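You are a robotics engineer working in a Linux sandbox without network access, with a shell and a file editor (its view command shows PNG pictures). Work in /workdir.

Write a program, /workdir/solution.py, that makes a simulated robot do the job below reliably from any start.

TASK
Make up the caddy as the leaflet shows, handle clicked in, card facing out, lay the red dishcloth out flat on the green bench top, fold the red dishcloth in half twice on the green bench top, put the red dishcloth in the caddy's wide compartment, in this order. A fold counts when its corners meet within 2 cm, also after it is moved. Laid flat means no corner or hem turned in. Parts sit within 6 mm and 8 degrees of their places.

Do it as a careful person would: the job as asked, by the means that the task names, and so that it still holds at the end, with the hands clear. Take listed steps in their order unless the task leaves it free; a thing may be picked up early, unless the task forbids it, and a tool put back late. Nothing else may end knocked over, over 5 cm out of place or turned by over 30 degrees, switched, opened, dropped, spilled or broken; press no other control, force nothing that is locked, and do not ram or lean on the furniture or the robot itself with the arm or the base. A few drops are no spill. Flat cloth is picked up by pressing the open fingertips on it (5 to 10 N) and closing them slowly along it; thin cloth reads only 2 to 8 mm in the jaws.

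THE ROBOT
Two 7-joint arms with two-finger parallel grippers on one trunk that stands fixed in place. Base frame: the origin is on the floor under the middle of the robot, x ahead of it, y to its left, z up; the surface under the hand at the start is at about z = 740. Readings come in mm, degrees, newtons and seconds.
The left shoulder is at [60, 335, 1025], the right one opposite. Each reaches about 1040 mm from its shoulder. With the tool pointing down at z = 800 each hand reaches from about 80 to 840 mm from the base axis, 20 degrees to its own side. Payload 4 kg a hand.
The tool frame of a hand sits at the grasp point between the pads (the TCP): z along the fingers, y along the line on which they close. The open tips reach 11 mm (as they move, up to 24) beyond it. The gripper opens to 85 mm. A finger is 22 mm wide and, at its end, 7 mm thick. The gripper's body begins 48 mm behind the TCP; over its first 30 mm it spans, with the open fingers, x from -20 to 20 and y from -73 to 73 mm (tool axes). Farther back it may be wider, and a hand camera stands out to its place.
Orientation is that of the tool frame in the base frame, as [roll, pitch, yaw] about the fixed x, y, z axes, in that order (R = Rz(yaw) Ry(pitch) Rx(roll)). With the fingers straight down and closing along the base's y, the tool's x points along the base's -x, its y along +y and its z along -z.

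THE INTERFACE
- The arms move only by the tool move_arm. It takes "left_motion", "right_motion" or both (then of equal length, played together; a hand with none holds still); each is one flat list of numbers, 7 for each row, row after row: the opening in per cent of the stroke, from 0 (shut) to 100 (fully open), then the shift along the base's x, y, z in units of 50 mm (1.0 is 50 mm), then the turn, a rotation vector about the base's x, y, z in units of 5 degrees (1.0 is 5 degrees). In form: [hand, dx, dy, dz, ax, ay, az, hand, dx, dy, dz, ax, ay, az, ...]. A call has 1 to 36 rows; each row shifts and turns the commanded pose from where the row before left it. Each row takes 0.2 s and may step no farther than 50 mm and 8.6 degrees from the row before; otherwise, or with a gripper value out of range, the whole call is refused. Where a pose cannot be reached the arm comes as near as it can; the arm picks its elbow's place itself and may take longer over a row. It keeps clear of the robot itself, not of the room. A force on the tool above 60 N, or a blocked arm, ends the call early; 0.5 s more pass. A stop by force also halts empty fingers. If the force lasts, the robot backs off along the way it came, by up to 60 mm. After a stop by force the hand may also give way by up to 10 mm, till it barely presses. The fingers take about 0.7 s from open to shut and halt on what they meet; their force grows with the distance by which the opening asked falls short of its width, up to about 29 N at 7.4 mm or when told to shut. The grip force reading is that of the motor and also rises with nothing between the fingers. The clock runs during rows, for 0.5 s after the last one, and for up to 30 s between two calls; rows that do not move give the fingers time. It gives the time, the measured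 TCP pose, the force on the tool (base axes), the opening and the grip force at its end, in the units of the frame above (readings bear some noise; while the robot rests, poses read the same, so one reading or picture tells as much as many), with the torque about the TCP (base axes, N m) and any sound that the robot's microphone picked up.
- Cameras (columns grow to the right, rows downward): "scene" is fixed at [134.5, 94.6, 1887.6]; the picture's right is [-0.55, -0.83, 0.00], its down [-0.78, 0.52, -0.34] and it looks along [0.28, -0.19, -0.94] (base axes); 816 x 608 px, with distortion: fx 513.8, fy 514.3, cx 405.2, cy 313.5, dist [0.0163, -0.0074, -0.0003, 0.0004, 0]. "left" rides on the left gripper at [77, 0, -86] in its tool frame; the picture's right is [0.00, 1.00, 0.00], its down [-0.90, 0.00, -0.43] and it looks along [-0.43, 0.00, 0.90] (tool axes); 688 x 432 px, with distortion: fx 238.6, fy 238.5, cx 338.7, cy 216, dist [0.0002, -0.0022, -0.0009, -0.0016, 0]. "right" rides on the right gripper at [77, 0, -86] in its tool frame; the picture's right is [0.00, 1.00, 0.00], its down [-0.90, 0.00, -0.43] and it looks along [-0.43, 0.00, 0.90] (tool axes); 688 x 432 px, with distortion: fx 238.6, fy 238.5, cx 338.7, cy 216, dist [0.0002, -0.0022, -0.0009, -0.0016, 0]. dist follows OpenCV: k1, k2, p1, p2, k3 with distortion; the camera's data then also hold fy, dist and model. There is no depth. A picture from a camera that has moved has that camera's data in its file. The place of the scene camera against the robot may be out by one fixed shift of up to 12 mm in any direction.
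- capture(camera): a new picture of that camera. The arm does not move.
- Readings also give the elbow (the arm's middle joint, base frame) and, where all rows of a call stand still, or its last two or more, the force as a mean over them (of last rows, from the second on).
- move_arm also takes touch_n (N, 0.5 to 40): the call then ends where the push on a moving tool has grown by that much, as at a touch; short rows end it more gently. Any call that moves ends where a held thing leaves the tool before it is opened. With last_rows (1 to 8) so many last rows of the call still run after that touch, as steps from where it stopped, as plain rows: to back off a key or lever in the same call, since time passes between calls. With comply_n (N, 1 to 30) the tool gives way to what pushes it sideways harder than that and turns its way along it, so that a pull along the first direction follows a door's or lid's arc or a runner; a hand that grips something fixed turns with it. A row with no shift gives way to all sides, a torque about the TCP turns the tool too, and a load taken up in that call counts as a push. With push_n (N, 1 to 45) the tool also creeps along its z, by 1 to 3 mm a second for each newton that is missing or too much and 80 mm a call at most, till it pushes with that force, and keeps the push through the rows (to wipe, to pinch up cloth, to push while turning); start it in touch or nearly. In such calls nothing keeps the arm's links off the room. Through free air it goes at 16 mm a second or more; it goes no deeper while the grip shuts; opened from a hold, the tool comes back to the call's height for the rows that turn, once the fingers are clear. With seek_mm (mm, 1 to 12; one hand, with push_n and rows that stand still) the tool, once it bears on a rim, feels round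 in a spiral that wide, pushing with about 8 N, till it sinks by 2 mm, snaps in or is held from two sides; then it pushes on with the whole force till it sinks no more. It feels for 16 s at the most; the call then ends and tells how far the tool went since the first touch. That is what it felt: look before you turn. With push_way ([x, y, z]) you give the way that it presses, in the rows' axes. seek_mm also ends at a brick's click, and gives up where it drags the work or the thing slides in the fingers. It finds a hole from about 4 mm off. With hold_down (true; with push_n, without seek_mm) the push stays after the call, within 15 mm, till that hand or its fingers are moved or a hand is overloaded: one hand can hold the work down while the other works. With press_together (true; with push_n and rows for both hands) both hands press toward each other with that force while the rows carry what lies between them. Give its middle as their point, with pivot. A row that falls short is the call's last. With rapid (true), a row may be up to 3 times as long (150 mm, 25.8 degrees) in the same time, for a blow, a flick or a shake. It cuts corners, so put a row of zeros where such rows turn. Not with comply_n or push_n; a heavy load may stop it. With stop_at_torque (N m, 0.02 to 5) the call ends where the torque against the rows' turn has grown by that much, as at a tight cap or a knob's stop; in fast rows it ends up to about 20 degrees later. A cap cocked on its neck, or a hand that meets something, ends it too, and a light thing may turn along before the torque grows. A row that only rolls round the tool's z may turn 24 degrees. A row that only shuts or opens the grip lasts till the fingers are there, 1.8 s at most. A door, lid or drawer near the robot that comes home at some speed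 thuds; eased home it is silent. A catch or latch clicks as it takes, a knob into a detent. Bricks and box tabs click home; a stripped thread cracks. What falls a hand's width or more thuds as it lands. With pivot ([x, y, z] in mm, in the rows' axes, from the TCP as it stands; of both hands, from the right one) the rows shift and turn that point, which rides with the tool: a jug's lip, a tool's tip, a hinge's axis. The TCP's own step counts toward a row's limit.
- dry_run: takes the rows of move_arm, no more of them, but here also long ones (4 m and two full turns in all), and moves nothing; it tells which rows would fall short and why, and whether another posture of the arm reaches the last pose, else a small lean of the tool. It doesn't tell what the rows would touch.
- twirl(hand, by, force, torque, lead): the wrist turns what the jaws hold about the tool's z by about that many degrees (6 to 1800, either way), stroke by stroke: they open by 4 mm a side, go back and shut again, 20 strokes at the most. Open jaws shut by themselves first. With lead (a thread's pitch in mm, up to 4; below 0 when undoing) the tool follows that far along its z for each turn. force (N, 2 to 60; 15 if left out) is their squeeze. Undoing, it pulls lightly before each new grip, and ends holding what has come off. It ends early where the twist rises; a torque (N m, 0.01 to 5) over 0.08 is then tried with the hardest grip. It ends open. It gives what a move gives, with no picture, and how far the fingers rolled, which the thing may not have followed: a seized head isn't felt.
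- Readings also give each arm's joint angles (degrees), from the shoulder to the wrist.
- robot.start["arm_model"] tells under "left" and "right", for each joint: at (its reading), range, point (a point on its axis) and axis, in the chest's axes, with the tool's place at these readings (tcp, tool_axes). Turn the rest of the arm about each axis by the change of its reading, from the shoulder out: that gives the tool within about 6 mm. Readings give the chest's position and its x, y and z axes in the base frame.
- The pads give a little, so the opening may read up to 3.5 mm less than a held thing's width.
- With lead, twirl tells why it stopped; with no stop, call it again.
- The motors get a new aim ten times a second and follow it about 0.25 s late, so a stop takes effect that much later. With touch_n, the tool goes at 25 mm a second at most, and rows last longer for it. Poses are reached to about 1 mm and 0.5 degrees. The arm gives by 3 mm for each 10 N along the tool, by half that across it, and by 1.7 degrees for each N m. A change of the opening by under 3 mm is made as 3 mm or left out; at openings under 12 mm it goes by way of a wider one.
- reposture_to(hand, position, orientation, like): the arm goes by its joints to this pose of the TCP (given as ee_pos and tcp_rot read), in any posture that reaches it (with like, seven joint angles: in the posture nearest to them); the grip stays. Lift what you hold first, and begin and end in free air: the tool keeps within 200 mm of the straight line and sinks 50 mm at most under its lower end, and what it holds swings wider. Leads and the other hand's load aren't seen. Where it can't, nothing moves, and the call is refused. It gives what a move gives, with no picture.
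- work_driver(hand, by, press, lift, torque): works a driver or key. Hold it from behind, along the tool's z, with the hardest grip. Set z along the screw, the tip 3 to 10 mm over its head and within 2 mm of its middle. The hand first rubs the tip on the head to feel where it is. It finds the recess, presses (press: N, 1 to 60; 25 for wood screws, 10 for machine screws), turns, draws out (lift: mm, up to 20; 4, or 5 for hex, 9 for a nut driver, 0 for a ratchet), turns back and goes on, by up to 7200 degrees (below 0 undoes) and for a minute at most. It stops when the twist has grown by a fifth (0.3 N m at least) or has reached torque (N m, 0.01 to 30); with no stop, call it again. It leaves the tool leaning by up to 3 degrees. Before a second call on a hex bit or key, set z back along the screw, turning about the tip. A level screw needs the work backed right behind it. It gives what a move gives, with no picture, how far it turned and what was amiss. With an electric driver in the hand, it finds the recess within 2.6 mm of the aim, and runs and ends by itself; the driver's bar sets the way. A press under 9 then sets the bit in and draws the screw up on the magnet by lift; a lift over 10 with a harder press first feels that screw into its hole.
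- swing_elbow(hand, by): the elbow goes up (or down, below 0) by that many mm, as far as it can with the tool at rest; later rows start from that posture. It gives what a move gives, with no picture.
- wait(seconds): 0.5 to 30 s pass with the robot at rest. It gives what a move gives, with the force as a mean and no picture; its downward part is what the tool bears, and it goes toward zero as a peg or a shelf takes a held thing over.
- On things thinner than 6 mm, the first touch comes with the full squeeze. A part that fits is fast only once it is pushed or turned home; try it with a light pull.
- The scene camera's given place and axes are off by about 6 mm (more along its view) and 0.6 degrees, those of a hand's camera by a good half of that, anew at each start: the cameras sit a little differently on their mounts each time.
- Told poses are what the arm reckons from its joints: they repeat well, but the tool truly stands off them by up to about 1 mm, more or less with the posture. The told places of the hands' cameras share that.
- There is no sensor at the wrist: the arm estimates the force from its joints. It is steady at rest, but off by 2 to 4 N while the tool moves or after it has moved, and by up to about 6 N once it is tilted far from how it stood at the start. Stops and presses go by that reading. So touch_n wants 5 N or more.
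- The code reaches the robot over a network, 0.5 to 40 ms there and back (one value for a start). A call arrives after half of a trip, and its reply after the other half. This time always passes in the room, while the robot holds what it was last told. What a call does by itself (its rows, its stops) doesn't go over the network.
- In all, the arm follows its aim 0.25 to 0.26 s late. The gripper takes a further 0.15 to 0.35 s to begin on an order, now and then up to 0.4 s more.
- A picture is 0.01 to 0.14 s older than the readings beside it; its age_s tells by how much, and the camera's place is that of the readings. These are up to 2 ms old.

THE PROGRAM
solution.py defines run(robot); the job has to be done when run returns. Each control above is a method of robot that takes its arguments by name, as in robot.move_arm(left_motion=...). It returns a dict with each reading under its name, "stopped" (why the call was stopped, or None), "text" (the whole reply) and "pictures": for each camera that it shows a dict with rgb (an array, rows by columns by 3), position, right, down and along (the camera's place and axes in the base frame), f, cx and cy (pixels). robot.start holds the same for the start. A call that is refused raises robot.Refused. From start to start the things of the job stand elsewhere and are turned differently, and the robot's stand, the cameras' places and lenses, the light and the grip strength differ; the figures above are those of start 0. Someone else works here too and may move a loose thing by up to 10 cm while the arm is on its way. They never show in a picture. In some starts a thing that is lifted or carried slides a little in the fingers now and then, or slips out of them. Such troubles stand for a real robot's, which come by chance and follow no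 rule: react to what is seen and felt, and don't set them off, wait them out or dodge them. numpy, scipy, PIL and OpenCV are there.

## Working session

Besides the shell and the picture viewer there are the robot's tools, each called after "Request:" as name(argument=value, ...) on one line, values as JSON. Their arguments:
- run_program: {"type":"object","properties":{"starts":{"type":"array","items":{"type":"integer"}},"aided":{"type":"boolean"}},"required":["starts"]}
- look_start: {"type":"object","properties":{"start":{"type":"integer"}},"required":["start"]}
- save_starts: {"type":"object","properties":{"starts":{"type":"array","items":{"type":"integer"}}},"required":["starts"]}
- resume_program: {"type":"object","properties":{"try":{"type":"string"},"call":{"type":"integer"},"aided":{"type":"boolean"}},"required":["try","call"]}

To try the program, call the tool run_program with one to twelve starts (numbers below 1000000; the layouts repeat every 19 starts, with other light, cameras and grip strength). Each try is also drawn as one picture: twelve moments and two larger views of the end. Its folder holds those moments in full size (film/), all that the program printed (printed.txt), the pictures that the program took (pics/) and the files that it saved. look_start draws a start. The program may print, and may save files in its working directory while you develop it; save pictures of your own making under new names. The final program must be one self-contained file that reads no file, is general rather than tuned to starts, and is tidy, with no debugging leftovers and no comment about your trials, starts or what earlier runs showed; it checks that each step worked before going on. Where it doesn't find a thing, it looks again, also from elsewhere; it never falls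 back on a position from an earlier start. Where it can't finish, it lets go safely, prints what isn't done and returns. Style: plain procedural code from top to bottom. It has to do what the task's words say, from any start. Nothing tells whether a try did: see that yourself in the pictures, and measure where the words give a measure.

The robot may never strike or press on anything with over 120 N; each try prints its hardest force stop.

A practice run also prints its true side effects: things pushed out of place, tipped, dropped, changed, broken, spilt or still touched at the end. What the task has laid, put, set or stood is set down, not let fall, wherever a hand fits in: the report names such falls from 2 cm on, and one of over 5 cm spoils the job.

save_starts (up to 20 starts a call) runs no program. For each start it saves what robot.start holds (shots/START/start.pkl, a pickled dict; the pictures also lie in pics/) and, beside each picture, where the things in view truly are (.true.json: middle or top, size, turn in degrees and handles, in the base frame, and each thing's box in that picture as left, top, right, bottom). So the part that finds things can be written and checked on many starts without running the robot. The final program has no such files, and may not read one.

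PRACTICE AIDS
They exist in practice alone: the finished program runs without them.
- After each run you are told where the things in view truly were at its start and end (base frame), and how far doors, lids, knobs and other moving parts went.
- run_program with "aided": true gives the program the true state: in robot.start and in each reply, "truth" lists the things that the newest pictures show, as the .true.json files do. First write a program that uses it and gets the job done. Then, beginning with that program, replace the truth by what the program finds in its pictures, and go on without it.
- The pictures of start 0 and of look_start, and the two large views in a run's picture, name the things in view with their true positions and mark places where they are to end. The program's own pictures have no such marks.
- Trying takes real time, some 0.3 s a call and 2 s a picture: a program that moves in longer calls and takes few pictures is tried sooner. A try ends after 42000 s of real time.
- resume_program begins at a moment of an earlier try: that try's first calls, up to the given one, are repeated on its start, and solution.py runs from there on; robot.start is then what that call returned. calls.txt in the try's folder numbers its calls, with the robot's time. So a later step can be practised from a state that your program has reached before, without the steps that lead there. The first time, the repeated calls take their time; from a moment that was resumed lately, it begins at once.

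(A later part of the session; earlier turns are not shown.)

```bash
cd /workdir; cat src/d_see_parts.py src/e_assembly.py
```

```text
# ---------------------------------------------------------------- seeing rigid things

def on(place, xy):
    """A point or points of a thing's own frame on the bench; a place is x, y and yaw."""
    xy = np.asarray(xy, float)
    return place[:2] + xy[..., :1] * heading(place[2]) + xy[..., 1:2] * heading(place[2] + 90)


def edge(start, end, outward, drop, spacing=7.0):
    """Samples of a straight edge: point, tangent, outward way, and the height of the side below it."""
    start, end = np.array(start, float), np.array(end, float)
    count = max(2, int(np.linalg.norm(end - start) / spacing))
    return [[*point, *unit(end - start), *outward, drop] for point in np.linspace(start, end, count)]


def box(half_x, half_y, z, drop, corner=3.0):
    ends = [edge((s * half_x, corner - half_y, z), (s * half_x, half_y - corner, z), (s, 0, 0), drop, min(7, half_y / 3))
            for s in (-1, 1)]
    sides = [edge((corner - half_x, s * half_y, z), (half_x - corner, s * half_y, z), (0, s, 0), drop) for s in (-1, 1)]
    return sum(ends + sides, [])


def ring(x, y, z, radius, drop, outward=1):
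    ways = [heading(angle) for angle in range(0, 360, 15)]
    return [[x + radius * w[0], y + radius * w[1], z, *left_of(w), 0, *(outward * w), 0, drop] for w in ways]


def outline_of(name):
    """A thing's edges over its foot, the colour that sets it off, and the contrast to be expected."""
    if name == "caddy":
        edges = [e for e in box(154.3, 104.5, 40, 40, 14) if not (abs(e[0] - 50) < 56 and e[7])]
        edges += edge((18, 135.2, 36), (82, 135.2, 36), (0, 1, 0), 36)
        return np.array(edges), "teal", 0.25
    if name == "insert":
        edges = box(40, 98, 30, 30) + sum((ring(HOLE_X, y, 30, r, 2, -1) for y, r in HOLES.values()), [])
        return np.array(edges), "white", 0.4
    if name == "handle":
        edges = edge((-3, -52, 130), (-3, 52, 130), (0, 0, 1), 0)
        for s in (-1, 1):
            edges += edge((0, s * 91.5, 40), (0, s * 91.5, 80), (0, s, 0), 0, 4)
            edges += edge((-2, s * 59, 94), (-2, s * 59, 122), (0, s, 0), 0, 4)
            edges += edge((-2, s * 66, 85), (-2, s * 86, 85), (0, 0, 1), 0)
        return np.array(edges), "teal", 0.3
    if name == "card":
        ends = [edge((x, 0, 38), (x, 0, 50), (np.sign(x), 0, 0), 0, 3) for x in (-45, 45)]
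        return np.array(sum(ends, []) + edge((-42, 0, 55), (42, 0, 55), (0, 0, 1), 0)), "pale", 0.2
    edges, colour, contrast = {"brush": (ring(0, 0, 45, 21.5, 3), "wood", 0.1),
                               "tub": (ring(0, 0, 99, 23.5, 20), "white", 0.4),
                               "bottle": (ring(0, 0, 128, 12.3, 10), "white", 0.5),
                               "pad": (box(31, 10, 49, 20), "green", 0.25)}[name]
    return np.array(edges), colour, contrast


def colour_map(picture, colour):
    """How much each pixel has of a colour, measured against the brightness round it."""
    rgb = cv2.GaussianBlur(picture["rgb"].astype(np.float32), (0, 0), 0.7)
    return rgb @ np.float32(COLOURS[colour]) / (cv2.GaussianBlur(rgb.mean(2), (0, 0), 8) + 10)


def placed(edges, place, foot):
    """The points, tangents and outward ways of edges in the base frame."""
    turn = turn_matrix([0, 0, place[2]])
    return edges[:, :3] @ turn.T + [place[0], place[1], foot], edges[:, 3:6] @ turn.T, edges[:, 6:9] @ turn.T


def search(picture, name, foot, near, radius, turn):
    """The place, within a radius and a turn of another, at which a thing's outline shows best."""
    edges, colour, contrast = outline_of(name)
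    image = colour_map(picture, colour)[:picture["free rows"] + 10]
    size = np.linalg.norm(edges[:, :2], axis=1).max()
    step = 4.0 if size > 150 else 1.5
    margin, count = int(size / step) + 4, 2 * int(radius / step) + 1
    half = (margin + count // 2) * step
    plans, best = {}, (-1.0, near)

    def window(point):
        z = round(point[2])
        if z not in plans:
            plans[z] = plan_view(picture, image, near, half, z, step, np.nan)
        j, i = margin + np.round(point[:2] / step).astype(int)
        return plans[z][i:i + count, j:j + count]

    for yaw in near[2] + np.linspace(-turn, turn, 2 * int(np.radians(turn) * size / step / 2) + 1):
        points, _, outward = placed(edges[::1 + len(edges) // 80], [0, 0, yaw], foot)
        steps = [window(p - 1.6 * step * w) - window(p + 1.6 * step * w) for p, w in zip(points, outward)]
        score = np.nan_to_num(np.clip(np.array(steps) / contrast, -1, 1)).mean(0)
        i, j = np.unravel_index(score.argmax(), score.shape)
        if score[i, j] > best[0]:
            best = score[i, j], np.array([*(near[:2] + step * (np.array([j, i]) - count // 2)), yaw])
    return best[1]


def find_edges(picture, image, edges, place, foot, reach, contrast):
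    """For the edges that the camera sees free: which they are, their normals, and the pixels where they lie."""
    points, tangent, outward = placed(edges, place, foot)
    pixels = project(picture, points)
    normal = (project(picture, points + tangent) - pixels)[:, ::-1] * [1, -1]
    normal *= np.sign(np.sum(normal * (project(picture, points + outward) - pixels), 1))[:, None]
    normal /= np.linalg.norm(normal, axis=1)[:, None] + 1e-9
    to_camera = picture["position"] - points
    free = edges[:, 9] * np.sum(to_camera * outward, 1) < 0.6 * to_camera[:, 2]
    free &= (np.abs(pixels[:, 0] - picture["cx"]) < 330) & (pixels[:, 1] > 5) & (pixels[:, 1] < picture["free rows"])
    ticks = np.arange(-reach - 1, reach + 1.1, 0.25)
    lines = (pixels[:, None] + ticks[:, None] * normal[:, None]).astype(np.float32)
    profile = cv2.remap(image, lines[..., 0], lines[..., 1], cv2.INTER_CUBIC)
    fall, ticks = profile[:, :-8] - profile[:, 8:], ticks[4:-4]
    peak = fall.argmax(1)
    weights = np.clip(fall - 0.7 * fall.max(1)[:, None], 1e-9, None) * (np.abs(ticks - ticks[peak, None]) < 2)
    seen = free & (fall.max(1) > 0.3 * contrast) & (peak > 0) & (peak < len(ticks) - 1)
    offset = weights @ ticks / weights.sum(1)
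    return seen, normal[seen], (pixels + offset[:, None] * normal)[seen], free.sum()


def fit(pictures, name, foot, place, calibrate=False):
    """Fits a thing's outline to pictures: its place, the share of its edges that agree, and the camera's mount."""
    edges, colour, contrast = outline_of(name)
    images = [colour_map(picture, colour) for picture in pictures]
    leeway = np.array([200, 200, 50, 1.0] + ([3, 3, 3, 0.2, 0.2, 0.2] if calibrate else []))
    change = np.zeros(len(leeway))

    def views(change):
        return [remounted(picture, change[4:]) if calibrate else picture for picture in pictures]

    def misses(change):
        points = placed(edges, place + change[:3], foot)[0]
        return np.concatenate([np.sum((project(view, points[seen]) - pixels) * normal, 1) + change[3]
                               for view, (seen, normal, pixels, _) in zip(views(change), found)])

    for reach in (9, 6, 3, 2) if calibrate else (5, 3, 2):
        found = [find_edges(view, image, edges, place + change[:3], foot, reach, contrast)
                 for view, image in zip(views(change), images)]
        change = least_squares(lambda c: np.append(misses(c), c / leeway), change, loss="soft_l1", f_scale=0.3).x
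    share = np.sum(np.abs(misses(change)) < 1) / max(sum(f[3] for f in found), len(edges) / 3)
    return place + change[:3], share, change[4:]


def spot(picture, name, foot, near, radius, turn):
    """A thing's place in a picture, or None where it does not show well."""
    turn = 0 if name in HOLES else turn
    place, share, _ = fit([picture], name, foot, search(picture, name, foot, near, radius, turn))
    print("spot", name, place, "%.2f" % share, ERR(name, place))  #D
    if name in HOLES:
        place[2] = near[2]
    return place if share > 0.55 else None


def locate(hand, name, foot, near):
    """Finds a thing from close above; where it does not show, from higher up and from other sides."""
    aim, turn, z = VIEWS[name]
    height = foot + outline_of(name)[0][:, 2].mean()
    views = [(0, 0, 100, 15), (0, 90, 170, 60), (-45, 60, 170, 90), (45, 60, 170, 90)]
    for _ in range(6):
        swing, rise, radius, leeway = views[0]
        picture = look(hand, [*on(near, aim), height], z + rise, near[2] + turn + swing)
        place = spot(picture, name, foot, near, radius, leeway)
        if place is None:
            views = views[1:] + views[:1]
        elif rise or np.linalg.norm((place - near)[:2]) > 25:
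            near, views = place, sorted(views, key=lambda view: view[1])
        else:
            return place
    raise Trouble(f"the {name} is not to be seen")


def calibrate(hand, caddy):
    """Finds how a hand's camera sits on its mount, and the caddy's place, from five views of its rim."""
    views = [((0, 100), 960, 180), ((0, -60), 1000, 180), ((0, -10), 930, 90), ((0, 60), 960, 10), ((50, 90), 910, 110)]
    for _ in range(3):
        pictures = [look(hand, [*(caddy[:2] + shift), BENCH_Z + 40], z, 180 + SIDE_OF[hand] * (yaw - 180))
                    for shift, z, yaw in views]
        place, share, mount = fit(pictures, "caddy", BENCH_Z, caddy, calibrate=True)
        print("calibrate", hand, place, "%.2f" % share, mount, ERR("caddy", place))  #D
        if share > 0.7:
            state["mount"][hand] = mount
            return place
        caddy = locate(hand, "caddy", BENCH_Z, caddy)
    raise Trouble("the caddy is not to be seen")


def bench_corner(picture):
    """The bench top's front right corner, a finger's breadth inside of where its green begins."""
    def first_rise(slope):
        return np.flatnonzero(slope > 0.4 * slope.max())[0] + 15

    red, green, blue = np.moveaxis(picture["rgb"].astype(np.float32) + 20, 2, 0)
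    middle, half = np.array([400, -400]), 400
    plan = plan_view(picture, np.log(green * green / (red * blue)), middle, half, BENCH_Z)
    along_y, along_x = np.gradient(cv2.GaussianBlur(np.clip(plan, 0, 0.25), (0, 0), 4))
    front = 170 + first_rise(np.median(along_x[400:750, 170:450], 0))
    return middle - half + [front, 100 + first_rise(np.median(along_y[100:500, front + 20:front + 250], 1))]


# ---------------------------------------------------------------- moving the caddy

def survey(hand, name, foot, near, turn):
    """Finds a large thing from high above its side of the bench; gives its place and the picture."""
    for shift in ((0, 0), (50, 0), (-40, 80), (0, -100)):
        picture = look(hand, [*(near[:2] + shift), BENCH_Z], 1080, 180)
        place = spot(picture, name, foot, near, 220, turn)
        if place is not None:
            return place, picture
    raise Trouble(f"the {name} is not to be seen")


def slide_caddy(path, hold):
    """Slides the caddy over the bench top with the right hand, from the first place of a path to its last."""
    point, z, wide = hold
    steps = [p for a, b in zip(path, path[1:]) for p in np.linspace(a, b, 2 + int(abs(b[2] - a[2]) / 10))]
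    turn = min(range(-810, 811, 180),
               key=lambda t: max(abs(p[2] + t - easy_yaw("right", on(p, point))) for p in steps))
    poses = [pose(on(p, point), z + 2, p[2] + turn) for p in steps]
    set_opening("right", min(85, wide + 25))
    go_to("right", shifted(poses[0], dz=42), 950)
    move("right", shifted(poses[0], dz=-2), touch_n=10)
    grip("right", 0)
    print("caddy grip", width("right"), here("right") - poses[0])  #D
    if abs(width("right") - wide) < 4:
        move("right", *poses, speed=120, turn=30)
        move("right", shifted(poses[-1], dz=-2))
    grip("right", min(85, wide + 25))
    move("right", shifted(here("right"), dz=50))
    travel("right", at_height(here("right"), 950))


def bring_caddy(goal, hold, turn_at=None):
    """Brings the caddy to a place, turning it clear of the cloth, and checks that it stands there."""
    for _ in range(4):
        caddy = state["caddy"] = locate("right", "caddy", BENCH_Z, state["caddy"])
        goal = np.append(goal[:2], caddy[2] + wrap(goal[2] - caddy[2] + 10) - 10)
        if np.linalg.norm((goal - caddy)[:2]) < 15 and abs(goal[2] - caddy[2]) < 4:
            caddy[2] = wrap(caddy[2])
            return
        turning = turn_at is not None and abs(goal[2] - caddy[2]) > 10
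        detour = [np.append(turn_at, caddy[2]), np.append(turn_at, goal[2])] if turning else []
        slide_caddy([caddy, *detour, goal], hold)
        state["caddy"] = goal
    raise Trouble("the caddy could not be moved")


def heap_edge(picture):
    """How far to the right the cloth reaches."""
    cloth = see_cloth(picture, [state["front"] + 230, 30])
    if cloth is None:
        raise Trouble("the dishcloth is not to be seen")
    print("heap", cloth["outline"].min(0), cloth["outline"].max(0))  #D
    state["cloth"] = cloth["middle"]
    return cloth["outline"][:, 1].min()


def set_caddy_beside_cloth(edge, yaw, hold):
    """Stands the caddy at a yaw just clear of the cloth, where the left arm reaches it; gives the cloth's edge."""
    front = state["front"]
    for _ in range(3):
        turn_at = [front + 155, min(state["caddy"][1] - 40, edge - 215)]
        bring_caddy(np.array([front + 150, edge - 180, yaw]), hold, turn_at)
        edge = heap_edge(look("right", [front + 220, edge - 130, BENCH_Z], 1080, 180))
        if edge - state["caddy"][1] > 160:
            rest("right")
            return edge
    raise Trouble("the dishcloth does not come clear of the caddy")


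# ---------------------------------------------------------------- making up the caddy

def hold_pose(name, place, foot, lean):
    """The left hand's pose when it holds a part that stands at a place."""
    part = PARTS[name]
    xy = on(place, part["tips"])
    yaw = nearest_yaw("left", xy, place[2] + part["turn"], 360, easy_yaw("left", xy))
    p = pose(xy, foot + part["tips"][2], yaw, -lean * heading(yaw))
    p[:3] -= TIP * tool_axes(p)[:, 2]
    return p


def home_of(name, seen=False):
    """A part's place in the caddy and the height of its foot; if seen, from a new look at what takes it."""
    base = "insert" if name in HOLES else "caddy"
    if seen:
        state[base] = locate("left", base, CADDY_Z if name in HOLES else BENCH_Z, state[base])
    home = PARTS[name]["home"]
    return np.append(on(state[base], home), state[base][2]), CADDY_Z + home[2]


def lean_for(name, place):
    """The lean of the grip that suits the arm both where the part stands and over its place in the caddy."""
    def strain(lean):
        near = stretch_of("left", hold_pose(name, place, TRAY_Z, lean))
        far = stretch_of("left", shifted(hold_pose(name, *home_of(name), lean), dz=60))
        return abs(lean - PARTS[name]["lean"]) + max(0, 250 - near) + max(0, far - 688)
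    return min(range(-25, 31), key=strain)


def carry_height(name):
    return CLEAR_Z + PARTS[name]["tips"][2] + TIP


def let_go_of(name):
    grip("left", PARTS[name]["width"] + 14)
    move("left", shifted(here("left"), dz=35), speed=80)
    travel("left", at_height(here("left"), 940))


def pick_up(name, p):
    """Grips a part and lifts it clear; tells whether it is in the jaws."""
    wide = PARTS[name]["width"]
    set_opening("left", min(85, wide + 22))
    go_to("left", shifted(p, dz=35))
    move("left", p, touch_n=8)
    grip("left", 0)
    print("grip", name, width("left"), here("left") - p)  #D
    if abs(width("left") - wide) > 4 or width("left") < 0.3 or here("left")[2] > p[2] + 6:
        grip("left", min(85, wide + 22))
        travel("left", at_height(here("left"), 940))
        return False
    state["holds"]["left"] = wide / 3
    move("left", shifted(p, dz=35), speed=60)
    travel("left", at_height(p, carry_height(name)))
    return True


def lower_into_seat(name, p):
    """Lowers a held part into its seat, feeling round for it where it meets the rim; tells whether it went in."""
    depth = PARTS[name]["depth"]
    go_to("left", shifted(p, dz=depth + 25), carry_height(name))
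    if name in HOLES:
        shifts = [d * heading(p[3] + angle) for d, angle in ((0, 0), (2, 0), (2, 180), (2, 90), (2, 270), (4, 0), (4, 180))]
    else:
        way = heading(p[3] + (0 if name in ("insert", "pad") else 90))
        shifts = [d * way for d in ((0, 2) if name == "insert" else (0, 1.5, -1.5, 3, -3))]
    for shift in shifts:
        aim = shifted(p, shift)
        move("left", shifted(aim, dz=depth + 12), speed=60)
        move("left", shifted(aim, dz=-3), speed=15, touch_n=6)
        print("seat", name, here("left") - p, force("left"), TRUE(name))  #D
        if here("left")[2] < p[2] + depth - 12:
            return True
        move("left", at_height(here("left"), p[2] + depth + 12), speed=60)
    return False


def click_in():
    """Pushes the handle down, harder each time, until its catches are heard to take."""
    for _ in range(4):
        if not state["clicked"]:
            move("left", shifted(here("left"), dz=-10), speed=10, touch_n=12)
            print("push", here("left"), force("left"), state["clicked"])  #D
    return state["clicked"]


def set_back(name, p):
    go_to("left", shifted(p, dz=45), carry_height(name))
    move("left", shifted(p, dz=-2), speed=20, touch_n=6)
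    let_go_of(name)


def install(name):
    """Takes a part from the tray to its place; one that slips or will not go in is found and gripped anew."""
    print("=====", name)  #D
    x, y, turn = PARTS[name]["tray"]
    place = np.append(on(state["tray"], (x, y)), state["tray"][2] + turn)
    for _ in range(6):
        place = locate("left", name, TRAY_Z, place)
        lean = lean_for(name, place)
        source = hold_pose(name, place, TRAY_Z, lean)
        state["clicked"] = False
        try:
            if not pick_up(name, source):
                continue
            home, foot = home_of(name, seen=True)
            if not lower_into_seat(name, hold_pose(name, home, foot, lean)) or (name == "handle" and not click_in()):
                set_back(name, source)
                continue
        except Slipped:
            print("SLIPPED", here("left"), TRUE(name))  #D
            place[:2] += (here("left") - source)[:2]
            grip("left", PARTS[name]["width"] + 14)
            continue
        let_go_of(name)
        print("home", name, "lean", lean, TRUE(name))  #D
        if name != "insert":
            return
        place = state["insert"] = locate("left", name, foot, home)
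        if np.linalg.norm((place - home)[:2]) < 6:
            return
    raise Trouble(f"the {name} does not go into its place")


def survey_bench():
    """Finds the tray, the caddy, the bench's edges and the cloth; gives how far to the right the cloth reaches."""
    for hand in HANDS:
        ready_arm(hand)
    state["tray"], _ = survey("left", "insert", TRAY_Z, np.array([470.0, 380.0, 0.0]), 40)
    caddy, picture = survey("right", "caddy", BENCH_Z, np.array([480.0, -230.0, 0.0]), 180)
    state["caddy"] = calibrate("right", caddy)
    picture = remounted(picture, state["mount"]["right"])
    state["front"], state["right end"] = bench_corner(picture)
    print("bench", state["front"], state["right end"])  #D
    return heap_edge(picture)


def park_caddy():
    """Stands the caddy at the right end of the bench and notes the room that is then free for the cloth."""
    rest("left")
    bring_caddy(np.array([state["front"] + 165, max(state["right end"] + 130, -460), 0]), BY_POCKET)
    state["tray edge"] = on(state["tray"], [(95, -110), (-195, -110)])[:, 1].min()
    state["middle"] = np.array([state["front"] + 180, (state["tray edge"] + state["caddy"][1] + 135) / 2])


def make_up_caddy():
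    edge = set_caddy_beside_cloth(survey_bench(), -90, BY_CHANNEL)
    state["caddy"] = calibrate("left", state["caddy"])
    for name in PARTS:
        if name == "pad":
            rest("left")
            set_caddy_beside_cloth(edge, 0, BY_POCKET)
        install(name)
    park_caddy()
```

```bash
cd /workdir; cat src/f_see_cloth.py
```

```text
# ---------------------------------------------------------------- seeing the cloth

def disc(radius):
    return cv2.getStructuringElement(cv2.MORPH_ELLIPSE, (2 * radius + 1, 2 * radius + 1))


def cloth_colours(picture):
    """Each pixel's redness against the bench, and whether it belongs to the cloth."""
    rgb = cv2.GaussianBlur(picture["rgb"].astype(np.float32), (0, 0), 0.7) + 4
    redness = np.log(rgb[..., 0] / rgb[..., 1])
    blueness = np.log(rgb[..., 2] / rgb[..., 1])
    bench = (redness < -0.03) & (redness > -0.4) & (rgb[..., 1] > 60)
    bench_red, bench_blue = (np.median(c[bench]) if bench.any() else 0.0 for c in (redness, blueness))
    redness, blueness = redness - bench_red, blueness - bench_blue
    red = (redness > 0.6) & (blueness > -0.2 * redness + 0.02) & (rgb[..., 0] > 50)
    red = cv2.morphologyEx(red.astype(np.uint8), cv2.MORPH_OPEN, disc(1))
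    pale = (redness > 0.18) & (blueness > -0.06 - 0.3 * redness) & (rgb[..., 0] > 60)
    mask = (red > 0) | (pale & (cv2.dilate(red, disc(14)) > 0))
    return redness, mask.astype(np.float32)


def see_cloth(picture, middle, z=BENCH_Z + 2, half=320):
    """The cloth from above: its outline, its whole red checks and those of its own corners that lie clear."""
    redness, mask = (plan_view(picture, image, middle, half, z) for image in cloth_colours(picture))
    mask = cv2.morphologyEx((mask > 0.5).astype(np.uint8), cv2.MORPH_CLOSE, disc(6))
    found = cv2.findContours(cv2.morphologyEx(mask, cv2.MORPH_OPEN, disc(1)), cv2.RETR_EXTERNAL, cv2.CHAIN_APPROX_NONE)[0]
    if not found or max(map(cv2.contourArea, found)) < 2500:
        return None
    contour = max(found, key=cv2.contourArea)
    mask = cv2.fillPoly(np.zeros_like(mask), [contour], 1)
    origin = np.asarray(middle[:2], float) - half
    cloth = {"outline": contour[::-1, 0] + origin, "mask": mask, "redness": redness, "origin": origin,
             "area": float(mask.sum()), "middle": np.argwhere(mask).mean(0)[::-1] + origin}
    red = (redness > np.mean(np.percentile(redness[mask > 0], [15, 70]))) & (mask > 0)
    red = cv2.morphologyEx(red.astype(np.uint8), cv2.MORPH_OPEN, disc(2))
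    quads = [quad_of(c[:, 0] + origin) for c in cv2.findContours(red, cv2.RETR_EXTERNAL, cv2.CHAIN_APPROX_NONE)[0]]
    cloth["checks"] = [quad for quad in quads if quad is not None]
    corners = [corner for quad in cloth["checks"] for corner in own_corners(cloth, quad)]
    cloth["corners"] = sorted((c for c in corners if c["flaw"] < 13 and in_view(picture, c["tip"] - 10 * c["inward"])),
                              key=lambda corner: corner["flaw"])
    cloth["whole"] = in_view(picture, cloth["outline"])
    cloth["all corners"] = corners  #D
    return cloth


def in_view(picture, points):
    points = np.atleast_2d(points)
    column, line = project(picture, np.column_stack([points, np.full(len(points), BENCH_Z)])).T
    return bool(np.all((np.abs(column - picture["cx"]) < 325) & (line > 4) & (line < picture["free rows"] + 4)))


def fit_line(points):
    middle = points.mean(0)
    return middle, np.linalg.svd(points - middle, full_matrices=False)[2][0]


def crossing(line, other_line):
    (a, way_a), (b, way_b) = line, other_line
    return a + way_a * np.linalg.lstsq(np.stack([way_a, -way_b], 1), b - a, rcond=None)[0][0]


def quad_of(points):
    """The four corners of a red patch, anticlockwise, if it is a whole check."""
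    middle, size, turn = cv2.minAreaRect(points.astype(np.float32))
    if min(size) < 0.7 * CHECK or max(size) > 1.35 * CHECK:
        return None
    bearing = np.degrees(np.arctan2(*(points - middle).T[::-1]))
    sides = [points[np.abs(wrap(bearing - turn - 90 * k)) < 33] for k in range(4)]
    if min(map(len, sides)) < 5:
        return None
    lines = [fit_line(side) for side in sides]
    quad = np.array([crossing(lines[k - 1], lines[k]) for k in range(4)])
    stray = [abs(cv2.pointPolygonTest(quad.astype(np.float32), tuple(p), True)) for p in points[::4]]
    return quad if np.mean(stray) < 1.3 else None


def read_at(cloth, name, points):
    """The values of one of the cloth's maps at places on the bench."""
    at = np.clip(np.round(points - cloth["origin"]).astype(int), 0, len(cloth[name]) - 1)
    return cloth[name][at[..., 1], at[..., 0]]


def own_corners(cloth, quad):
    """The corners of a check at which the cloth ends on two sides, just as the weave's pattern does."""
    beyond = np.arange(0.5, 24)
    ends = []
    for k in range(4):
        a, b = quad[k - 1], quad[k]
        outward = unit(a + b - quad[k - 2] - quad[k - 3])
        cover = read_at(cloth, "mask", np.linspace(a, b, 12)[1:-1, None] + beyond[:, None] * outward)
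        ends.append(min(((cover != (beyond < hem + 1)).sum(1).mean(), hem) for hem in (1.0, STRIPE)))
    corners = []
    for k in range(4):
        (miss_a, hem_a), (miss_b, hem_b) = ends[k], ends[(k + 1) % 4]
        edges = [quad[k - 1] - quad[k], quad[(k + 1) % 4] - quad[k]]
        ways = [unit(edge) for edge in edges]
        flaw = miss_a + miss_b + 12 * abs(ways[0] @ ways[1]) + sum(abs(np.linalg.norm(e) - CHECK) for e in edges) / 2
        if max(miss_a, miss_b) < 5:
            corners.append({"tip": quad[k] - hem_b * ways[0] - hem_a * ways[1], "ways": ways, "flaw": flaw,
                            "inward": unit(ways[0] + ways[1]), "pale": [hem_a == STRIPE, hem_b == STRIPE]})
    return corners


def tip_of(cloth, way=None):
    """The outline's outermost point, along a way if one is given, and the way from it into the cloth."""
    offsets = cloth["outline"] - cloth["middle"]
    tip = cloth["outline"][np.argmax(np.linalg.norm(offsets, axis=1) if way is None else offsets @ way)]
    points = np.argwhere(cloth["mask"])[:, ::-1] + cloth["origin"] - tip
    return {"tip": tip, "inward": unit(points[np.linalg.norm(points, axis=1) < 70].mean(0))}


def free_hem(cloth, corner):
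    """Of the two hems at a corner the one that lies free farther: that length, its way, and the way into the cloth."""
    hems = []
    for way, into in (corner["ways"], corner["ways"][::-1]):
        line = corner["tip"] + np.arange(20, 140)[:, None] * way
        free = read_at(cloth, "mask", line + 8 * into) > read_at(cloth, "mask", line - 8 * into)
        hems.append((20 + np.argmin(np.append(free, False)), way, into))
    return max(hems, key=lambda hem: hem[0])


def border_of(cloth):
    """The outline at every millimetre: its points, their ways along, and how well these agree with the weave."""
    points = gaussian_filter(cloth["outline"], (2, 0), mode="wrap")
    travelled = np.cumsum(np.linalg.norm(points - np.roll(points, 1, 0), axis=1))
    points = np.stack([np.interp(np.arange(travelled[-1]), travelled, axis) for axis in points.T], 1)
    ways = np.array([unit(step) for step in np.roll(points, -14, 0) - np.roll(points, 14, 0)])
    along_y, along_x = np.gradient(cv2.GaussianBlur(cloth["redness"], (0, 0), 1.5))
    slope = (along_x + 1j * along_y) * cv2.erode(cloth["mask"], disc(6))
    cloth["weave"] = gaussian_filter(slope ** 4 / (np.abs(slope) ** 2 + 1e-9), 12) / (gaussian_filter(np.abs(slope) ** 2, 12) + 1e-9)
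    weave = read_at(cloth, "weave", points + 18 * left_of(ways.T).T)
    return points, ways, (weave / (ways @ [1, 1j]) ** 4).real


def hems_of(cloth):
    """The long, smooth pieces of the outline that run with the weave, each with a pinch near either end."""
    points, ways, agreement = border_of(cloth)
    bend = 1 - np.sum(np.roll(ways, 14, 0) * np.roll(ways, -14, 0), 1)
    bend = gaussian_filter(bend, 3, mode="wrap")
    breaks = np.flatnonzero((bend > 0.42) & (bend > np.roll(bend, 1)) & (bend >= np.roll(bend, -1)))
    hems = []
    for first, last in zip(breaks, np.roll(breaks, -1)):
        piece = (first + np.arange((last - first - 1) % len(points) + 2)) % len(points)
        gains = np.where(np.minimum(np.arange(len(piece)), np.arange(len(piece))[::-1]) < 16, 0.2, agreement[piece] - 0.05)
        total = np.cumsum(gains)
        end = np.argmax(total - np.minimum.accumulate(total))
        piece = piece[np.argmin(total[:end + 1]):end + 1]
        if not 150 < len(piece) < 1.15 * SIDE or agreement[piece].mean() < 0.25:
            continue
        pinches = [pinch_by_hem(cloth, points[piece[::sign]], sign) for sign in (1, -1)]
        if None not in pinches and np.linalg.norm(pinches[0]["place"] - pinches[1]["place"]) > 112:
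            hems.append({"pinches": pinches, "into": left_of(unit(points[piece[-1]] - points[piece[0]])),
                         "length": min(len(piece) + 8, SIDE) - sum(pinch["inset"] for pinch in pinches),
                         "worth": len(piece) * (0.6 + 0.5 * agreement[piece].mean()) + 35 * sum(p["corner"] for p in pinches)})
    return hems


def pinch_by_hem(cloth, run, sign):
    """The first place along a piece of outline where both fingers stand on the cloth and leave a flap outside."""
    for corner in cloth["corners"]:
        if np.linalg.norm(corner["tip"] - run[0]) < 22:
            into, along = sorted(corner["ways"], key=lambda way: way @ (run[60] - run[10]))
            into = unit(into + sign * left_of(unit(run[80] - run[10])))
            return {"place": corner["tip"] + 15 * along + 39 * into, "into": into, "inset": 15, "corner": True}
    for inset in range(15, 70, 3):
        along = unit(run[inset + 45] - run[max(inset - 15, 12)])
        into = sign * left_of(along)
        soles = run[inset] + np.arange(14, 68)[:, None, None] * into + np.array([-12, 0, 12])[:, None] * along
        if read_at(cloth, "mask", soles).all():
            return {"place": run[inset] + 39 * into, "into": into, "inset": inset, "corner": False}
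    return None


def place_by_tail(cloth, tip):
    """A place at the outline a hand's breadth from a tip, on the side that looks most like a hem, and the way along."""
    points, ways, agreement = border_of(cloth)
    sides = [(np.argmin(np.linalg.norm(points - tip, axis=1)) + sign * np.arange(50, 111)) % len(points) for sign in (1, -1)]
    k = max(sides, key=lambda side: agreement[side].mean() + ways[side[8]] @ ways[side[-8]])[30]
    return points[k] + 15 * left_of(ways[k]), ways[k]


def lies_flat(cloth):
    """Whether all checks show whole and all four corners lie clear, a side's length from each other."""
    tips = np.array([corner["tip"] for corner in cloth["corners"]]).reshape(-1, 2)
    sides = [np.linalg.norm(a - b) for k, a in enumerate(tips) for b in tips[:k]]
    errors = [np.abs(np.linalg.norm(quad - np.roll(quad, 1, 0), axis=1) - CHECK).max() for quad in cloth["checks"]]
    print("flat?", np.sort(sides), len(errors), max(errors, default=0)); TC()  #D
    return len(tips) == 4 and min(sides) > SIDE - 14 and len(errors) == 36 and max(errors) < 9


def rectangle_of(cloth, towards):
    """The rectangle round the cloth: its middle, its axis nearest to a way, its length along and across that."""
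    middle, size, turn = cv2.minAreaRect(cloth["outline"].astype(np.float32))
    quarters = int(round(wrap(angle_of(towards) - turn) / 90))
    return np.array(middle), heading(turn + 90 * quarters), np.roll(size, quarters)


def section(cloth, point, way):
    """The cloth along a line: the distances from the point at which it lies, and its redness there."""
    ticks = np.arange(-220, 221)
    band = point + ticks[:, None, None] * way + np.arange(-7, 8)[:, None] * left_of(way)
    inside = np.flatnonzero(read_at(cloth, "mask", band).mean(1) > 0.5)
    if len(inside) < 60:
        raise Setback("the dishcloth does not lie as expected")
    span = slice(inside[0], inside[-1] + 1)
    return ticks[span], read_at(cloth, "redness", band).mean(1)[span]


def half_way(cloth, point, way):
    """The weave's middle on a line across the cloth; it borders the fourth stripe from the pale hem."""
    ticks, redness = section(cloth, point, way)
    sign = 1 if redness[3:9].mean() < redness[-9:-3].mean() else -1
    near = np.abs(ticks - ticks.mean() - sign * STRIPE / 2) < 22
    paleness = np.clip((redness[near].max() + redness[near].min()) / 2 - redness[near], 0, None)
    return point + way * (np.average(ticks[near], weights=paleness) - sign * STRIPE / 2)


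def fold_line(cloth, way):
    """The two ends, right and left, of the line on which the cloth folds in half along a way."""
    middle, way, size = rectangle_of(cloth, way)
    right, left = (half_way(cloth, middle + side * (size[1] / 2 - 28) * left_of(way), way) for side in (-1, 1))
    ticks, _ = section(cloth, (right + left) / 2, unit(left - right))
    return [(right + left) / 2 + end * unit(left - right) for end in (ticks[0] + 1, ticks[-1] - 1)]
```

```bash
cd /workdir; cat src/g_cloth.py; cat dev/e29.py
```

```text
# ---------------------------------------------------------------- handling the cloth

def view_cloth(hand="left", z=1045.0):
    """The cloth as a hand sees it from above; looks again where it is not wholly in the picture."""
    set_opening(hand, 85)
    rest(other(hand))
    for rise in (0, 20, 70, 70):
        cloth = see_cloth(look(hand, [*state["cloth"], BENCH_Z], z + rise, 180), state["cloth"])
        SHOW(cloth)  #D
        state["cloth"] = state["middle"] if cloth is None else (cloth["outline"].min(0) + cloth["outline"].max(0)) / 2
        if cloth is not None and (cloth["whole"] or rise == 70):
            return cloth
    raise Trouble("the dishcloth is not to be seen")


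def slide_fingers(hands, opening, drift=None, **options):
    """Opens or shuts the fingers slowly; the hands drift by a level step or sway in their places."""
    count = max(1, int(abs(state["opening"][hands[0]] - opening) / 4))
    plan = {}
    for hand in hands:
        sway = 0.75 * tool_axes(here(hand))[:2, 1]
        steps = [sway * (-1) ** i * (1 + (i > 0)) if drift is None else np.asarray(drift) / count for i in range(count)]
        plan[hand] = [row(hand, here(hand), shifted(here(hand), step), w)
                      for step, w in zip(steps, np.linspace(state["opening"][hand], opening, count + 1)[1:])]
        plan[hand] += [row(hand, here(hand), here(hand), opening)] * 2
        set_opening(hand, opening)
        state["holds"].pop(hand, None)
    play(plan, **options)


def touch_pose(hand, place, yaw, lean=(0.0, 0.0)):
    """The pose that sets both fingertips on a place; far off, the tool leans, but only across its closing line."""
    p = pose(place, BENCH_Z + TIP, yaw, lean)
    way = heading(yaw) * np.sign(heading(yaw) @ (p[:2] - SHOULDER[hand][:2]))
    for _ in range(22):
        if stretch_of(hand, p) > 705:
            p[4:] += way
    return shifted(p, -18 * tool_axes(p)[:2, 2])


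def approach(spots):
    """Paths that bring hands to just over their poses, from their own sides, and an idle hand out of the way."""
    paths = {}
    for hand in HANDS:
        up = within_reach(hand, at_height(here(hand), max(here(hand)[2], 930)))
        if hand in spots:
            p = spots[hand]
            aside = shifted(at_height(p, 950), 110 * SIDE_OF[hand] * LEFTWARD)
            paths[hand] = [up, within_reach(hand, aside), within_reach(hand, at_height(p, 870)), shifted(p, dz=24)]
        elif hand not in state["holds"]:
            paths[hand] = [up] + [rest_pose(hand)] * 3
    return paths


def pinch(spots, opening=42.0, press=7.0, drift=None):
    """Presses the open fingertips on the cloth, closes them along it and lifts a little; a hand that misses tries again."""
    for hand in spots:
        set_opening(hand, opening)
    if not can_follow(approach(spots)):
        raise Setback("the arms do not reach that part of the dishcloth")
    move_both(approach(spots))
    for extra in (0, 1, 2):
        wide = opening + 6 * extra
        if extra:
            grip(list(spots), wide)
        move_both({h: [shifted(p, dz=4 - (wide - 42) / 4.5)] for h, p in spots.items()}, speed=25, touch_n=10)
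        play({h: [row(h, here(h), here(h))] * 3 for h in spots}, push_n=press + extra)
        slide_fingers(list(spots), 0, drift, push_n=press + extra)
        print("pinch", [(h, here(h), width(h)) for h in spots]); TC()  #D
        move_both({h: [shifted(here(h), dz=22)] for h in spots}, speed=60)
        print("   lifted", [width(h) for h in spots])  #D
        state["holds"].update({h: 0.5 for h in spots if width(h) > 1.6})
        spots = {h: p for h, p in spots.items() if h not in state["holds"]}
        if not spots:
            return
    raise Slipped("the fingers get no hold of the dishcloth")


def release(hands, opening=32.0):
    """Opens the fingers just over the bench so that the pinched lip falls forward, and lifts them clear."""
    for hand in hands:
        set_opening(hand, opening)
        state["holds"].pop(hand, None)
    move_both({h: [shifted(here(h), d * AHEAD, d - 2) for d in (2, 4, 6)] for h in hands}, speed=12)
    move_both({h: [shifted(here(h), 5 * AHEAD, 50), within_reach(h, at_height(shifted(here(h), 5 * AHEAD), 930))]
               for h in hands}, speed=150)


def spread(way):
    """Undoes both pinches on the bench: the rear fingers hold the cloth while the front ones draw the ridge flat."""
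    play({h: [row(h, here(h), here(h))] * 7 for h in HANDS}, push_n=8)
    slide_fingers(HANDS, 50, 25 * way, push_n=9)
    move_both({h: [shifted(here(h), 18 * way)] for h in HANDS}, speed=30, push_n=6)
    move_both({h: [shifted(here(h), dz=100)] for h in HANDS}, speed=150)


def put_cloth_down():
    """Lowers whatever the hands still hold of the cloth onto the free part of the bench, and lets go."""
    holding = [hand for hand in HANDS if hand in state["holds"]]
    state["holds"].clear()
    for hand in HANDS:
        if hand not in holding:
            set_opening(hand, 60)
            withdraw(hand)
    if holding:
        middle = np.mean([here(hand)[:2] for hand in holding], 0)
        shift = state["middle"] + [50, 0] - middle
        over = {h: at_height(shifted(here(h), shift), max(here(h)[2], 900)) for h in holding}
        move_both({h: [within_reach(h, p), within_reach(h, at_height(p, 790))] for h, p in over.items()})
        release(holding, 50)
        state["cloth"] = state["middle"]


# ---------------------------------------------------------------- carrying the cloth in both hands

def toe_in(span, yaws):
    """How far the fingers of two hands lean together when close; most where a camera lies between them."""
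    return 0 if span >= 180 else 5 if span >= 150 or yaws["left"] - yaws["right"] > 90 else 11


def abreast(middle, span, z, yaws, lean=0.0, line=LEFTWARD):
    """Poses of both hands a span apart along a line, with their fingers leaning ahead."""
    return {hand: within_reach(hand, pose(middle + side * span / 2 * line, z, yaws[hand],
                                          lean * AHEAD - side * toe_in(span, yaws) * line))
            for hand, side in SIDE_OF.items()}


def as_paths(stations):
    return {hand: [station[hand] for station in stations] for hand in HANDS}


def hand_span():
    return np.linalg.norm((here("left") - here("right"))[:2])


def lane():
    """How far to the left the cloth is laid down."""
    return np.clip(0, state["middle"][1] - 70, state["middle"][1] + 70)


def lifting(holds, yaws, top):
    """The stations on which two hands lift the cloth and turn to stand abreast over the middle of the lane."""
    middle, line = (holds["left"] + holds["right"])[:2] / 2, (holds["left"] - holds["right"])[:2]
    return [abreast(middle + share * ([state["middle"][0], lane()] - middle), np.linalg.norm(line), 860 + share * (top - 860),
                    {hand: holds[hand][3] + share * (yaws[hand] - holds[hand][3]) for hand in HANDS},
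                    line=heading(angle_of(line) + share * wrap(90 - angle_of(line))))
            for share in np.linspace(0, 1, 4)]


def laying(path, span, yaws):
    """The stations along a path, each of whose points is a way behind the front edge, y, a height and a lean."""
    return [abreast(np.array([state["front"] + x, y]), span, z, yaws, lean) for x, y, z, lean in path]


def drawing_in(length, y, end):
    """The path on which doubled cloth is drawn in over the bench's front edge, so that no hem lands on its tip."""
    return [(-32, y, 795 + length, 0), (-32, y, 722 + length, 0), (25, y, 690 + length, 0), (135, y, 786, -5), (end, y, 773, -10)]


def spreading_out(way, top, end=272):
    """The path on which cloth is laid down by its hem; going ahead, it is drawn in over the bench's front edge."""
    if way[0] > 0:
        path = (-32, top, 0), (-32, 955, 0), (70, 872, 5), (200, 810, 15), (end - 10, 803, 20), (end, 790, 20), (end, 767, 0)
    else:
        path = (355, 1008, 0), (295, 975, 0), (98, 805, -20), (88, 790, -20), (88, 767, 0)
    return [(x, lane(), z, lean) for x, z, lean in path]


def plan_carry(places, turns, path, lean=0.0):
    """The poses at which to pinch two places and the yaws at which to lay them down along a path, if the arms can."""
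    line = places["left"] - places["right"]
    span = np.linalg.norm(line)
    for left_yaw, right_yaw in ((270, 90), (270, 270), (90, 90), (90, 270))[:3 + (span > 225)]:
        yaws, spots = {"left": left_yaw, "right": right_yaw}, {}
        for hand, side in SIDE_OF.items():
            wanted, easy = yaws[hand] + turns[hand], easy_yaw(hand, places[hand])
            yaw = np.clip(wanted, easy - 158, easy + 158)
            if abs(yaw - wanted) < 15:
                toe = side * toe_in(span, yaws) * unit(line)
                spots[hand] = touch_pose(hand, places[hand], yaw, lean * left_of(-unit(line)) - toe)
        if len(spots) == 2:
            coming, going = approach(spots), as_paths(lifting(spots, yaws, path[0][2]) + laying(path, span, yaws))
            if can_follow({hand: coming[hand] + going[hand] for hand in HANDS}):
                return spots, yaws
    return None


def plan_across(right, left, insets, path, lean=0.0):
    """The plan for carrying the cloth by a line across it, pinched so far in from the line's ends."""
    along = unit(left - right)
    places = {"right": right + insets[0] * along, "left": left - insets[1] * along}
    return plan_carry(places, dict.fromkeys(HANDS, wrap(angle_of(along) - 90)), path, lean)


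def carry(yaws, path, longest=0.0):
    """Lets the cloth hang from both hands, draws it taut up to a longest span, and lays it down along a path."""
    top = path[0][2]
    move_both(as_paths(lifting({hand: here(hand) for hand in HANDS}, yaws, top)), speed=180)
    span = longest or hand_span() - 2
    if longest > hand_span() + 12:
        taut = abreast(np.array([state["middle"][0], lane()]), longest, top, yaws)
        if move_both(as_paths([taut]), speed=25, touch_n=7)["stopped"]:
            span = hand_span() - 8
        print("stretch", longest, hand_span(), force("left"), force("right"))  #D
    stations = laying(path, span, yaws)
    move_both(as_paths(stations[:1]), speed=180)
    print("hangs", [(here(h), width(h)) for h in HANDS]); TC()  #D
    move_both(as_paths(stations[1:]), speed=140)
    print("laid", [(here(h), width(h)) for h in HANDS]); TC()  #D


# ---------------------------------------------------------------- laying the cloth out

def lay_by_hem(cloth, last_way):
    """Takes the best hem, other than the one held last, near both its ends and lays the cloth out; gives the way."""
    choices = [(hem["worth"] + 25 * way[0] - 10 * (hem["into"] @ way) + 60 * min(0, hem["into"] @ last_way), hem, way)
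               for hem in hems_of(cloth) for way in (AHEAD, -AHEAD) if hem["into"] @ way < 0.45]
    for worth, hem, way in sorted(choices, key=lambda choice: -choice[0]):
        print("hem", [(p["place"], p["corner"]) for p in hem["pinches"]], "len %d worth %d" % (hem["length"], worth), way)  #D
        pinches = dict(zip(HANDS, hem["pinches"][::-int(way[0])]))
        path = spreading_out(way, 1020 if hem["length"] > SIDE - 45 else 1080)
        plan = plan_carry({hand: pinches[hand]["place"] for hand in HANDS},
                          {hand: wrap(angle_of(pinches[hand]["into"]) - angle_of(-way)) for hand in HANDS}, path)
        if plan:
            pinch(plan[0])
            carry(plan[1], path, hem["length"] + 2)
            spread(way)
            return way
    return None


def trail(cloth, corner):
    """Lets the cloth hang by a corner and draws it to one side, so that its lowest corner trails; gives the hand."""
    hand = "left" if corner["tip"][1] > 0 else "right"
    way = SIDE_OF[hand] * LEFTWARD
    _, along, into = free_hem(cloth, corner) if "ways" in corner else (0, corner["inward"], np.zeros(2))
    place = corner["tip"] + 39 * along + 15 * into
    turn = angle_of(-way) - angle_of(corner["inward"])
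    start, end = state["middle"] - 160 * way, state["middle"] + 215 * way
    yaw, last = min(((y, y + turn + k) for y in angle_of(along) + 90 + np.arange(-540, 541, 180) for k in (-360, 0, 360)),
                    key=lambda yaws: abs(yaws[1] - yaws[0]) + abs(yaws[1] - 180 - 90 * SIDE_OF[hand]) / 2 + 100 * sum(
                        twist_of(hand, pose(xy, 0, y)) for xy, y in ((place, yaws[0]), (start, yaws[1]), (end, yaws[1]))))
    print("trail", hand, place, yaw, last)  #D
    pinch({hand: touch_pose(hand, place, yaw)})
    travel(hand, shifted(here(hand), dz=200), pose(start, 1165, last))
    TC()  #D
    travel(hand, pose(state["middle"] + 80 * way, 960, last), pose(end, 860, last), speed=180)
    return hand


def open_out(cloth, corner):
    """Trails the cloth from one hand, takes it near its tail with the other, and lays it down stretched between them."""
    hand = trail(cloth, corner)
    free, way = other(hand), SIDE_OF[hand] * LEFTWARD
    set_opening(free, 85)
    tail = state["middle"] - 60 * way
    cloth = see_cloth(look(free, [*tail, BENCH_Z], 970, 180), tail)
    SHOW(cloth)  #D
    if cloth is None:
        raise Slipped("the dishcloth is not where it was drawn to")
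    held = here(hand)[:3] + TIP * tool_axes(here(hand))[:, 2]
    beside = [c for c in cloth["corners"] if 235 < np.linalg.norm(held - [*c["tip"], BENCH_Z]) < SIDE and free_hem(cloth, c)[0] > 60]
    if beside:
        _, along, into = free_hem(cloth, beside[0])
        place = beside[0]["tip"] + 39 * along + 15 * into
    else:
        place, along = place_by_tail(cloth, tip_of(cloth, -way)["tip"])
    print("second", len(beside), place, along, np.linalg.norm(held - [*place, BENCH_Z]))  #D
    pinch({free: touch_pose(free, place, nearest_yaw(free, place, angle_of(along) + 90, near=180 + 90 * SIDE_OF[free]))})
    turn = wrap(90 - angle_of(here("left") - here("right")))
    yaws = {h: np.clip(here(h)[3] + turn, 180 - 55 * side - 150, 180 - 55 * side + 150) for h, side in SIDE_OF.items()}
    carry(yaws, spreading_out(AHEAD, 1100, 295), min(np.linalg.norm(held - [*place, BENCH_Z]) + 10, 320))
    release(HANDS, 50)


def turn_over(cloth):
    """Lays the cloth on its other face, with a deep flap on top that falls open when it is next lifted."""
    middle, way, size = rectangle_of(cloth, AHEAD)
    line = middle - (size[0] / 2 - 95) * way
    ticks = section(cloth, line, left_of(way))[0]
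    path = drawing_in(170, lane(), 260)
    plan = plan_across(line + ticks[0] * left_of(way), line + ticks[-1] * left_of(way), (16, 16), path)
    if plan:
        print("turn over")  #D
        pinch(plan[0])
        carry(plan[1], path)
        release(HANDS)


def lay_out_flat():
    """Works on the cloth until it is seen to lie flat; gives that view."""
    way, best, stale = np.zeros(2), 0.0, 0
    for _ in range(ROUNDS):
        cloth = view_cloth()
        if lies_flat(cloth):
            return cloth
        share = cloth["area"] / SIDE ** 2
        best, stale = (share, 0) if share > best + 0.03 else (best, stale + 1)
        try:
            if stale > 3 and share > 0.85:
                way, best = AHEAD, 0.0
                turn_over(cloth)
            else:
                stuck = stale > 2 and share <= 0.85
                way = None if stuck else lay_by_hem(cloth, way)
            if way is None:
                way, best = AHEAD, 0.0 if stuck else best
                corners = cloth["corners"] + [tip_of(cloth)]
                open_out(cloth, corners[stale % len(corners)])
            state["cloth"] = np.array([state["middle"][0] + 10, lane()])
        except Setback as setback:
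            print("SETBACK", setback)  #D
            way = np.zeros(2)
            put_cloth_down()
    raise Trouble("the dishcloth does not come to lie flat")


# ---------------------------------------------------------------- folding and stowing

def check_folded(cloth, length, breadth):
    """Makes sure that the cloth is a rectangle of this size, with no layer jutting out and no corner turned in."""
    size = rectangle_of(cloth, AHEAD)[2]
    print("FOLDED", size, cloth["area"] / (length * breadth)); TC()  #D
    if size[0] > length + 18 or size[1] > breadth + 20 or cloth["area"] < 0.93 * length * breadth:
        raise Setback("the dishcloth's corners do not meet")
    return cloth


def fold(plan, path, **pinching):
    """Picks the cloth up by its middle line and lays it down doubled, with the fold ahead; gives the view of it."""
    if not plan:
        raise Setback("the arms do not reach the dishcloth's middle line")
    pinch(plan[0], **pinching)
    carry(plan[1], path)
    release(HANDS)
    state["cloth"] = np.array([state["front"] + path[-1][0] - 45, path[-1][1]])
    return view_cloth(z=1000)


def fold_first(cloth):
    path = drawing_in(117, lane(), max(190, 470 - state["front"]))
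    plan = plan_across(*fold_line(cloth, AHEAD), (16, 16), path)
    return check_folded(fold(plan, path), SIDE / 2, SIDE)


def fold_second(cloth):
    """Pinches wide, so that the lower layer comes up between the pads as well."""
    path = drawing_in(105, 60, max(190, 450 - state["front"]))
    near, far = fold_line(cloth, -LEFTWARD)
    plan = plan_across(near, far, (27, 14), path) or plan_across(far, near, (14, 27), path)
    return check_folded(fold(plan, path, opening=72, press=6), SIDE / 2, SIDE / 2)


def stow(cloth):
    """Draws the caddy up to the folded cloth, takes the cloth by its fold and draws it in over the caddy's rim."""
    rest("left")
    bring_caddy(np.array([state["front"] + 165, cloth["outline"][:, 1].min() - 200, 180]), BY_POCKET, state["caddy"][:2])
    cloth = check_folded(view_cloth(z=1000), SIDE / 2, SIDE / 2)
    middle, way, _ = rectangle_of(cloth, AHEAD)
    lip = middle + (section(cloth, middle, way)[0][-1] - 10) * way
    ticks = section(cloth, lip - 20 * way, left_of(way))[0]
    x, y = on(state["caddy"], (155, 0)) - [state["front"], 0]
    path = [(x - 35, lane(), 925, 0), (x - 35, y, 925, 0), (x - 35, y, 868, 0), (x + 15, y, 832, 0), (x + 65, y, 787, 0), (x + 135, y, 778, 0)]
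    plan = plan_across(lip + ticks[0] * left_of(way), lip + ticks[-1] * left_of(way), (20, 20), path, -8)
    if not plan:
        raise Setback("the arms do not reach the dishcloth's fold")
    pinch(plan[0], opening=54, press=5, drift=-19 * way)
    carry(plan[1], path)
    release(HANDS)
    state["cloth"] = on(state["caddy"], (60, 0))
    cloth = check_folded(view_cloth("right", 980), SIDE / 2, SIDE / 2)
    if np.abs(cloth["outline"] - on(state["caddy"], (50, 0))).max() > 112:
        raise Setback("the dishcloth does not lie within the wide compartment")


def clear_caddy():
    """Takes the cloth out of the caddy, if it lies there, and stands the caddy aside."""
    cloth = view_cloth("right")
    middle = on(state["caddy"], (60, 0))
    places = np.argwhere(cv2.erode(cloth["mask"], disc(25)))[:, ::-1] + cloth["origin"]
    distances = np.linalg.norm(places - middle, axis=1)
    if np.any(distances < 55):
        pinch({"right": shifted(touch_pose("right", places[distances.argmin()], 180), dz=10)})
        travel("right", at_height(here("right"), 1170))
        put_cloth_down()
    park_caddy()


def fold_and_stow_cloth():
    """Lays the cloth out, folds it twice and stows it; where a step goes wrong, begins anew with laying it out."""
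    stowing = False
    for _ in range(5):
        try:
            if stowing:
                clear_caddy()
            stowing = False
            state["step"] = 1
            cloth = lay_out_flat()
            print("FLAT"); TC()  #D
            state["step"] = 2
            cloth = fold_second(fold_first(cloth))
            state["step"], stowing = 3, True
            return stow(cloth)
        except Setback as setback:
            print("SETBACK", setback)  #D
            put_cloth_down()
    raise Trouble("the dishcloth does not stay folded")


# ---------------------------------------------------------------- the job

def let_go_safely():
    """Sets down whatever is held and takes the hands clear, as far as the arms allow."""
    try:
        if state["step"] == 0 and "left" in state["holds"]:
            move("left", at_height(here("left"), BENCH_Z + TIP), speed=25, touch_n=6)
            grip("left", 85)
        put_cloth_down()
    except (Trouble, state["robot"].Refused):
        grip(HANDS, 85)


def run(robot):
    state.clear()
    state.update(robot=robot, step=0, holds={}, mount={hand: np.zeros(6) for hand in HANDS},
                 opening={hand: 85.0 for hand in HANDS})
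    note(robot.start)
    try:
        make_up_caddy()
        fold_and_stow_cloth()
        print("Done: the caddy is made up and the folded dishcloth lies in its wide compartment.")
    except (Trouble, robot.Refused) as trouble:
        let_go_safely()
        print(f"Stopped, as {trouble}. Not done: {'; '.join(STEPS[state['step']:])}.")
def dev_main(robot):
    global fold_and_stow_cloth
    inner = fold_and_stow_cloth
    def fold_and_stow_cloth():
        print("STATE", {k: state[k] for k in ("front", "middle", "tray edge", "caddy", "mount", "tray", "right end")})
        print("PARTS", {n: TRUE(n) for n in PARTS})
        inner()
    real_run(robot)
    print("PARTS", {n: TRUE(n) for n in PARTS})
ROUNDS = 10
```

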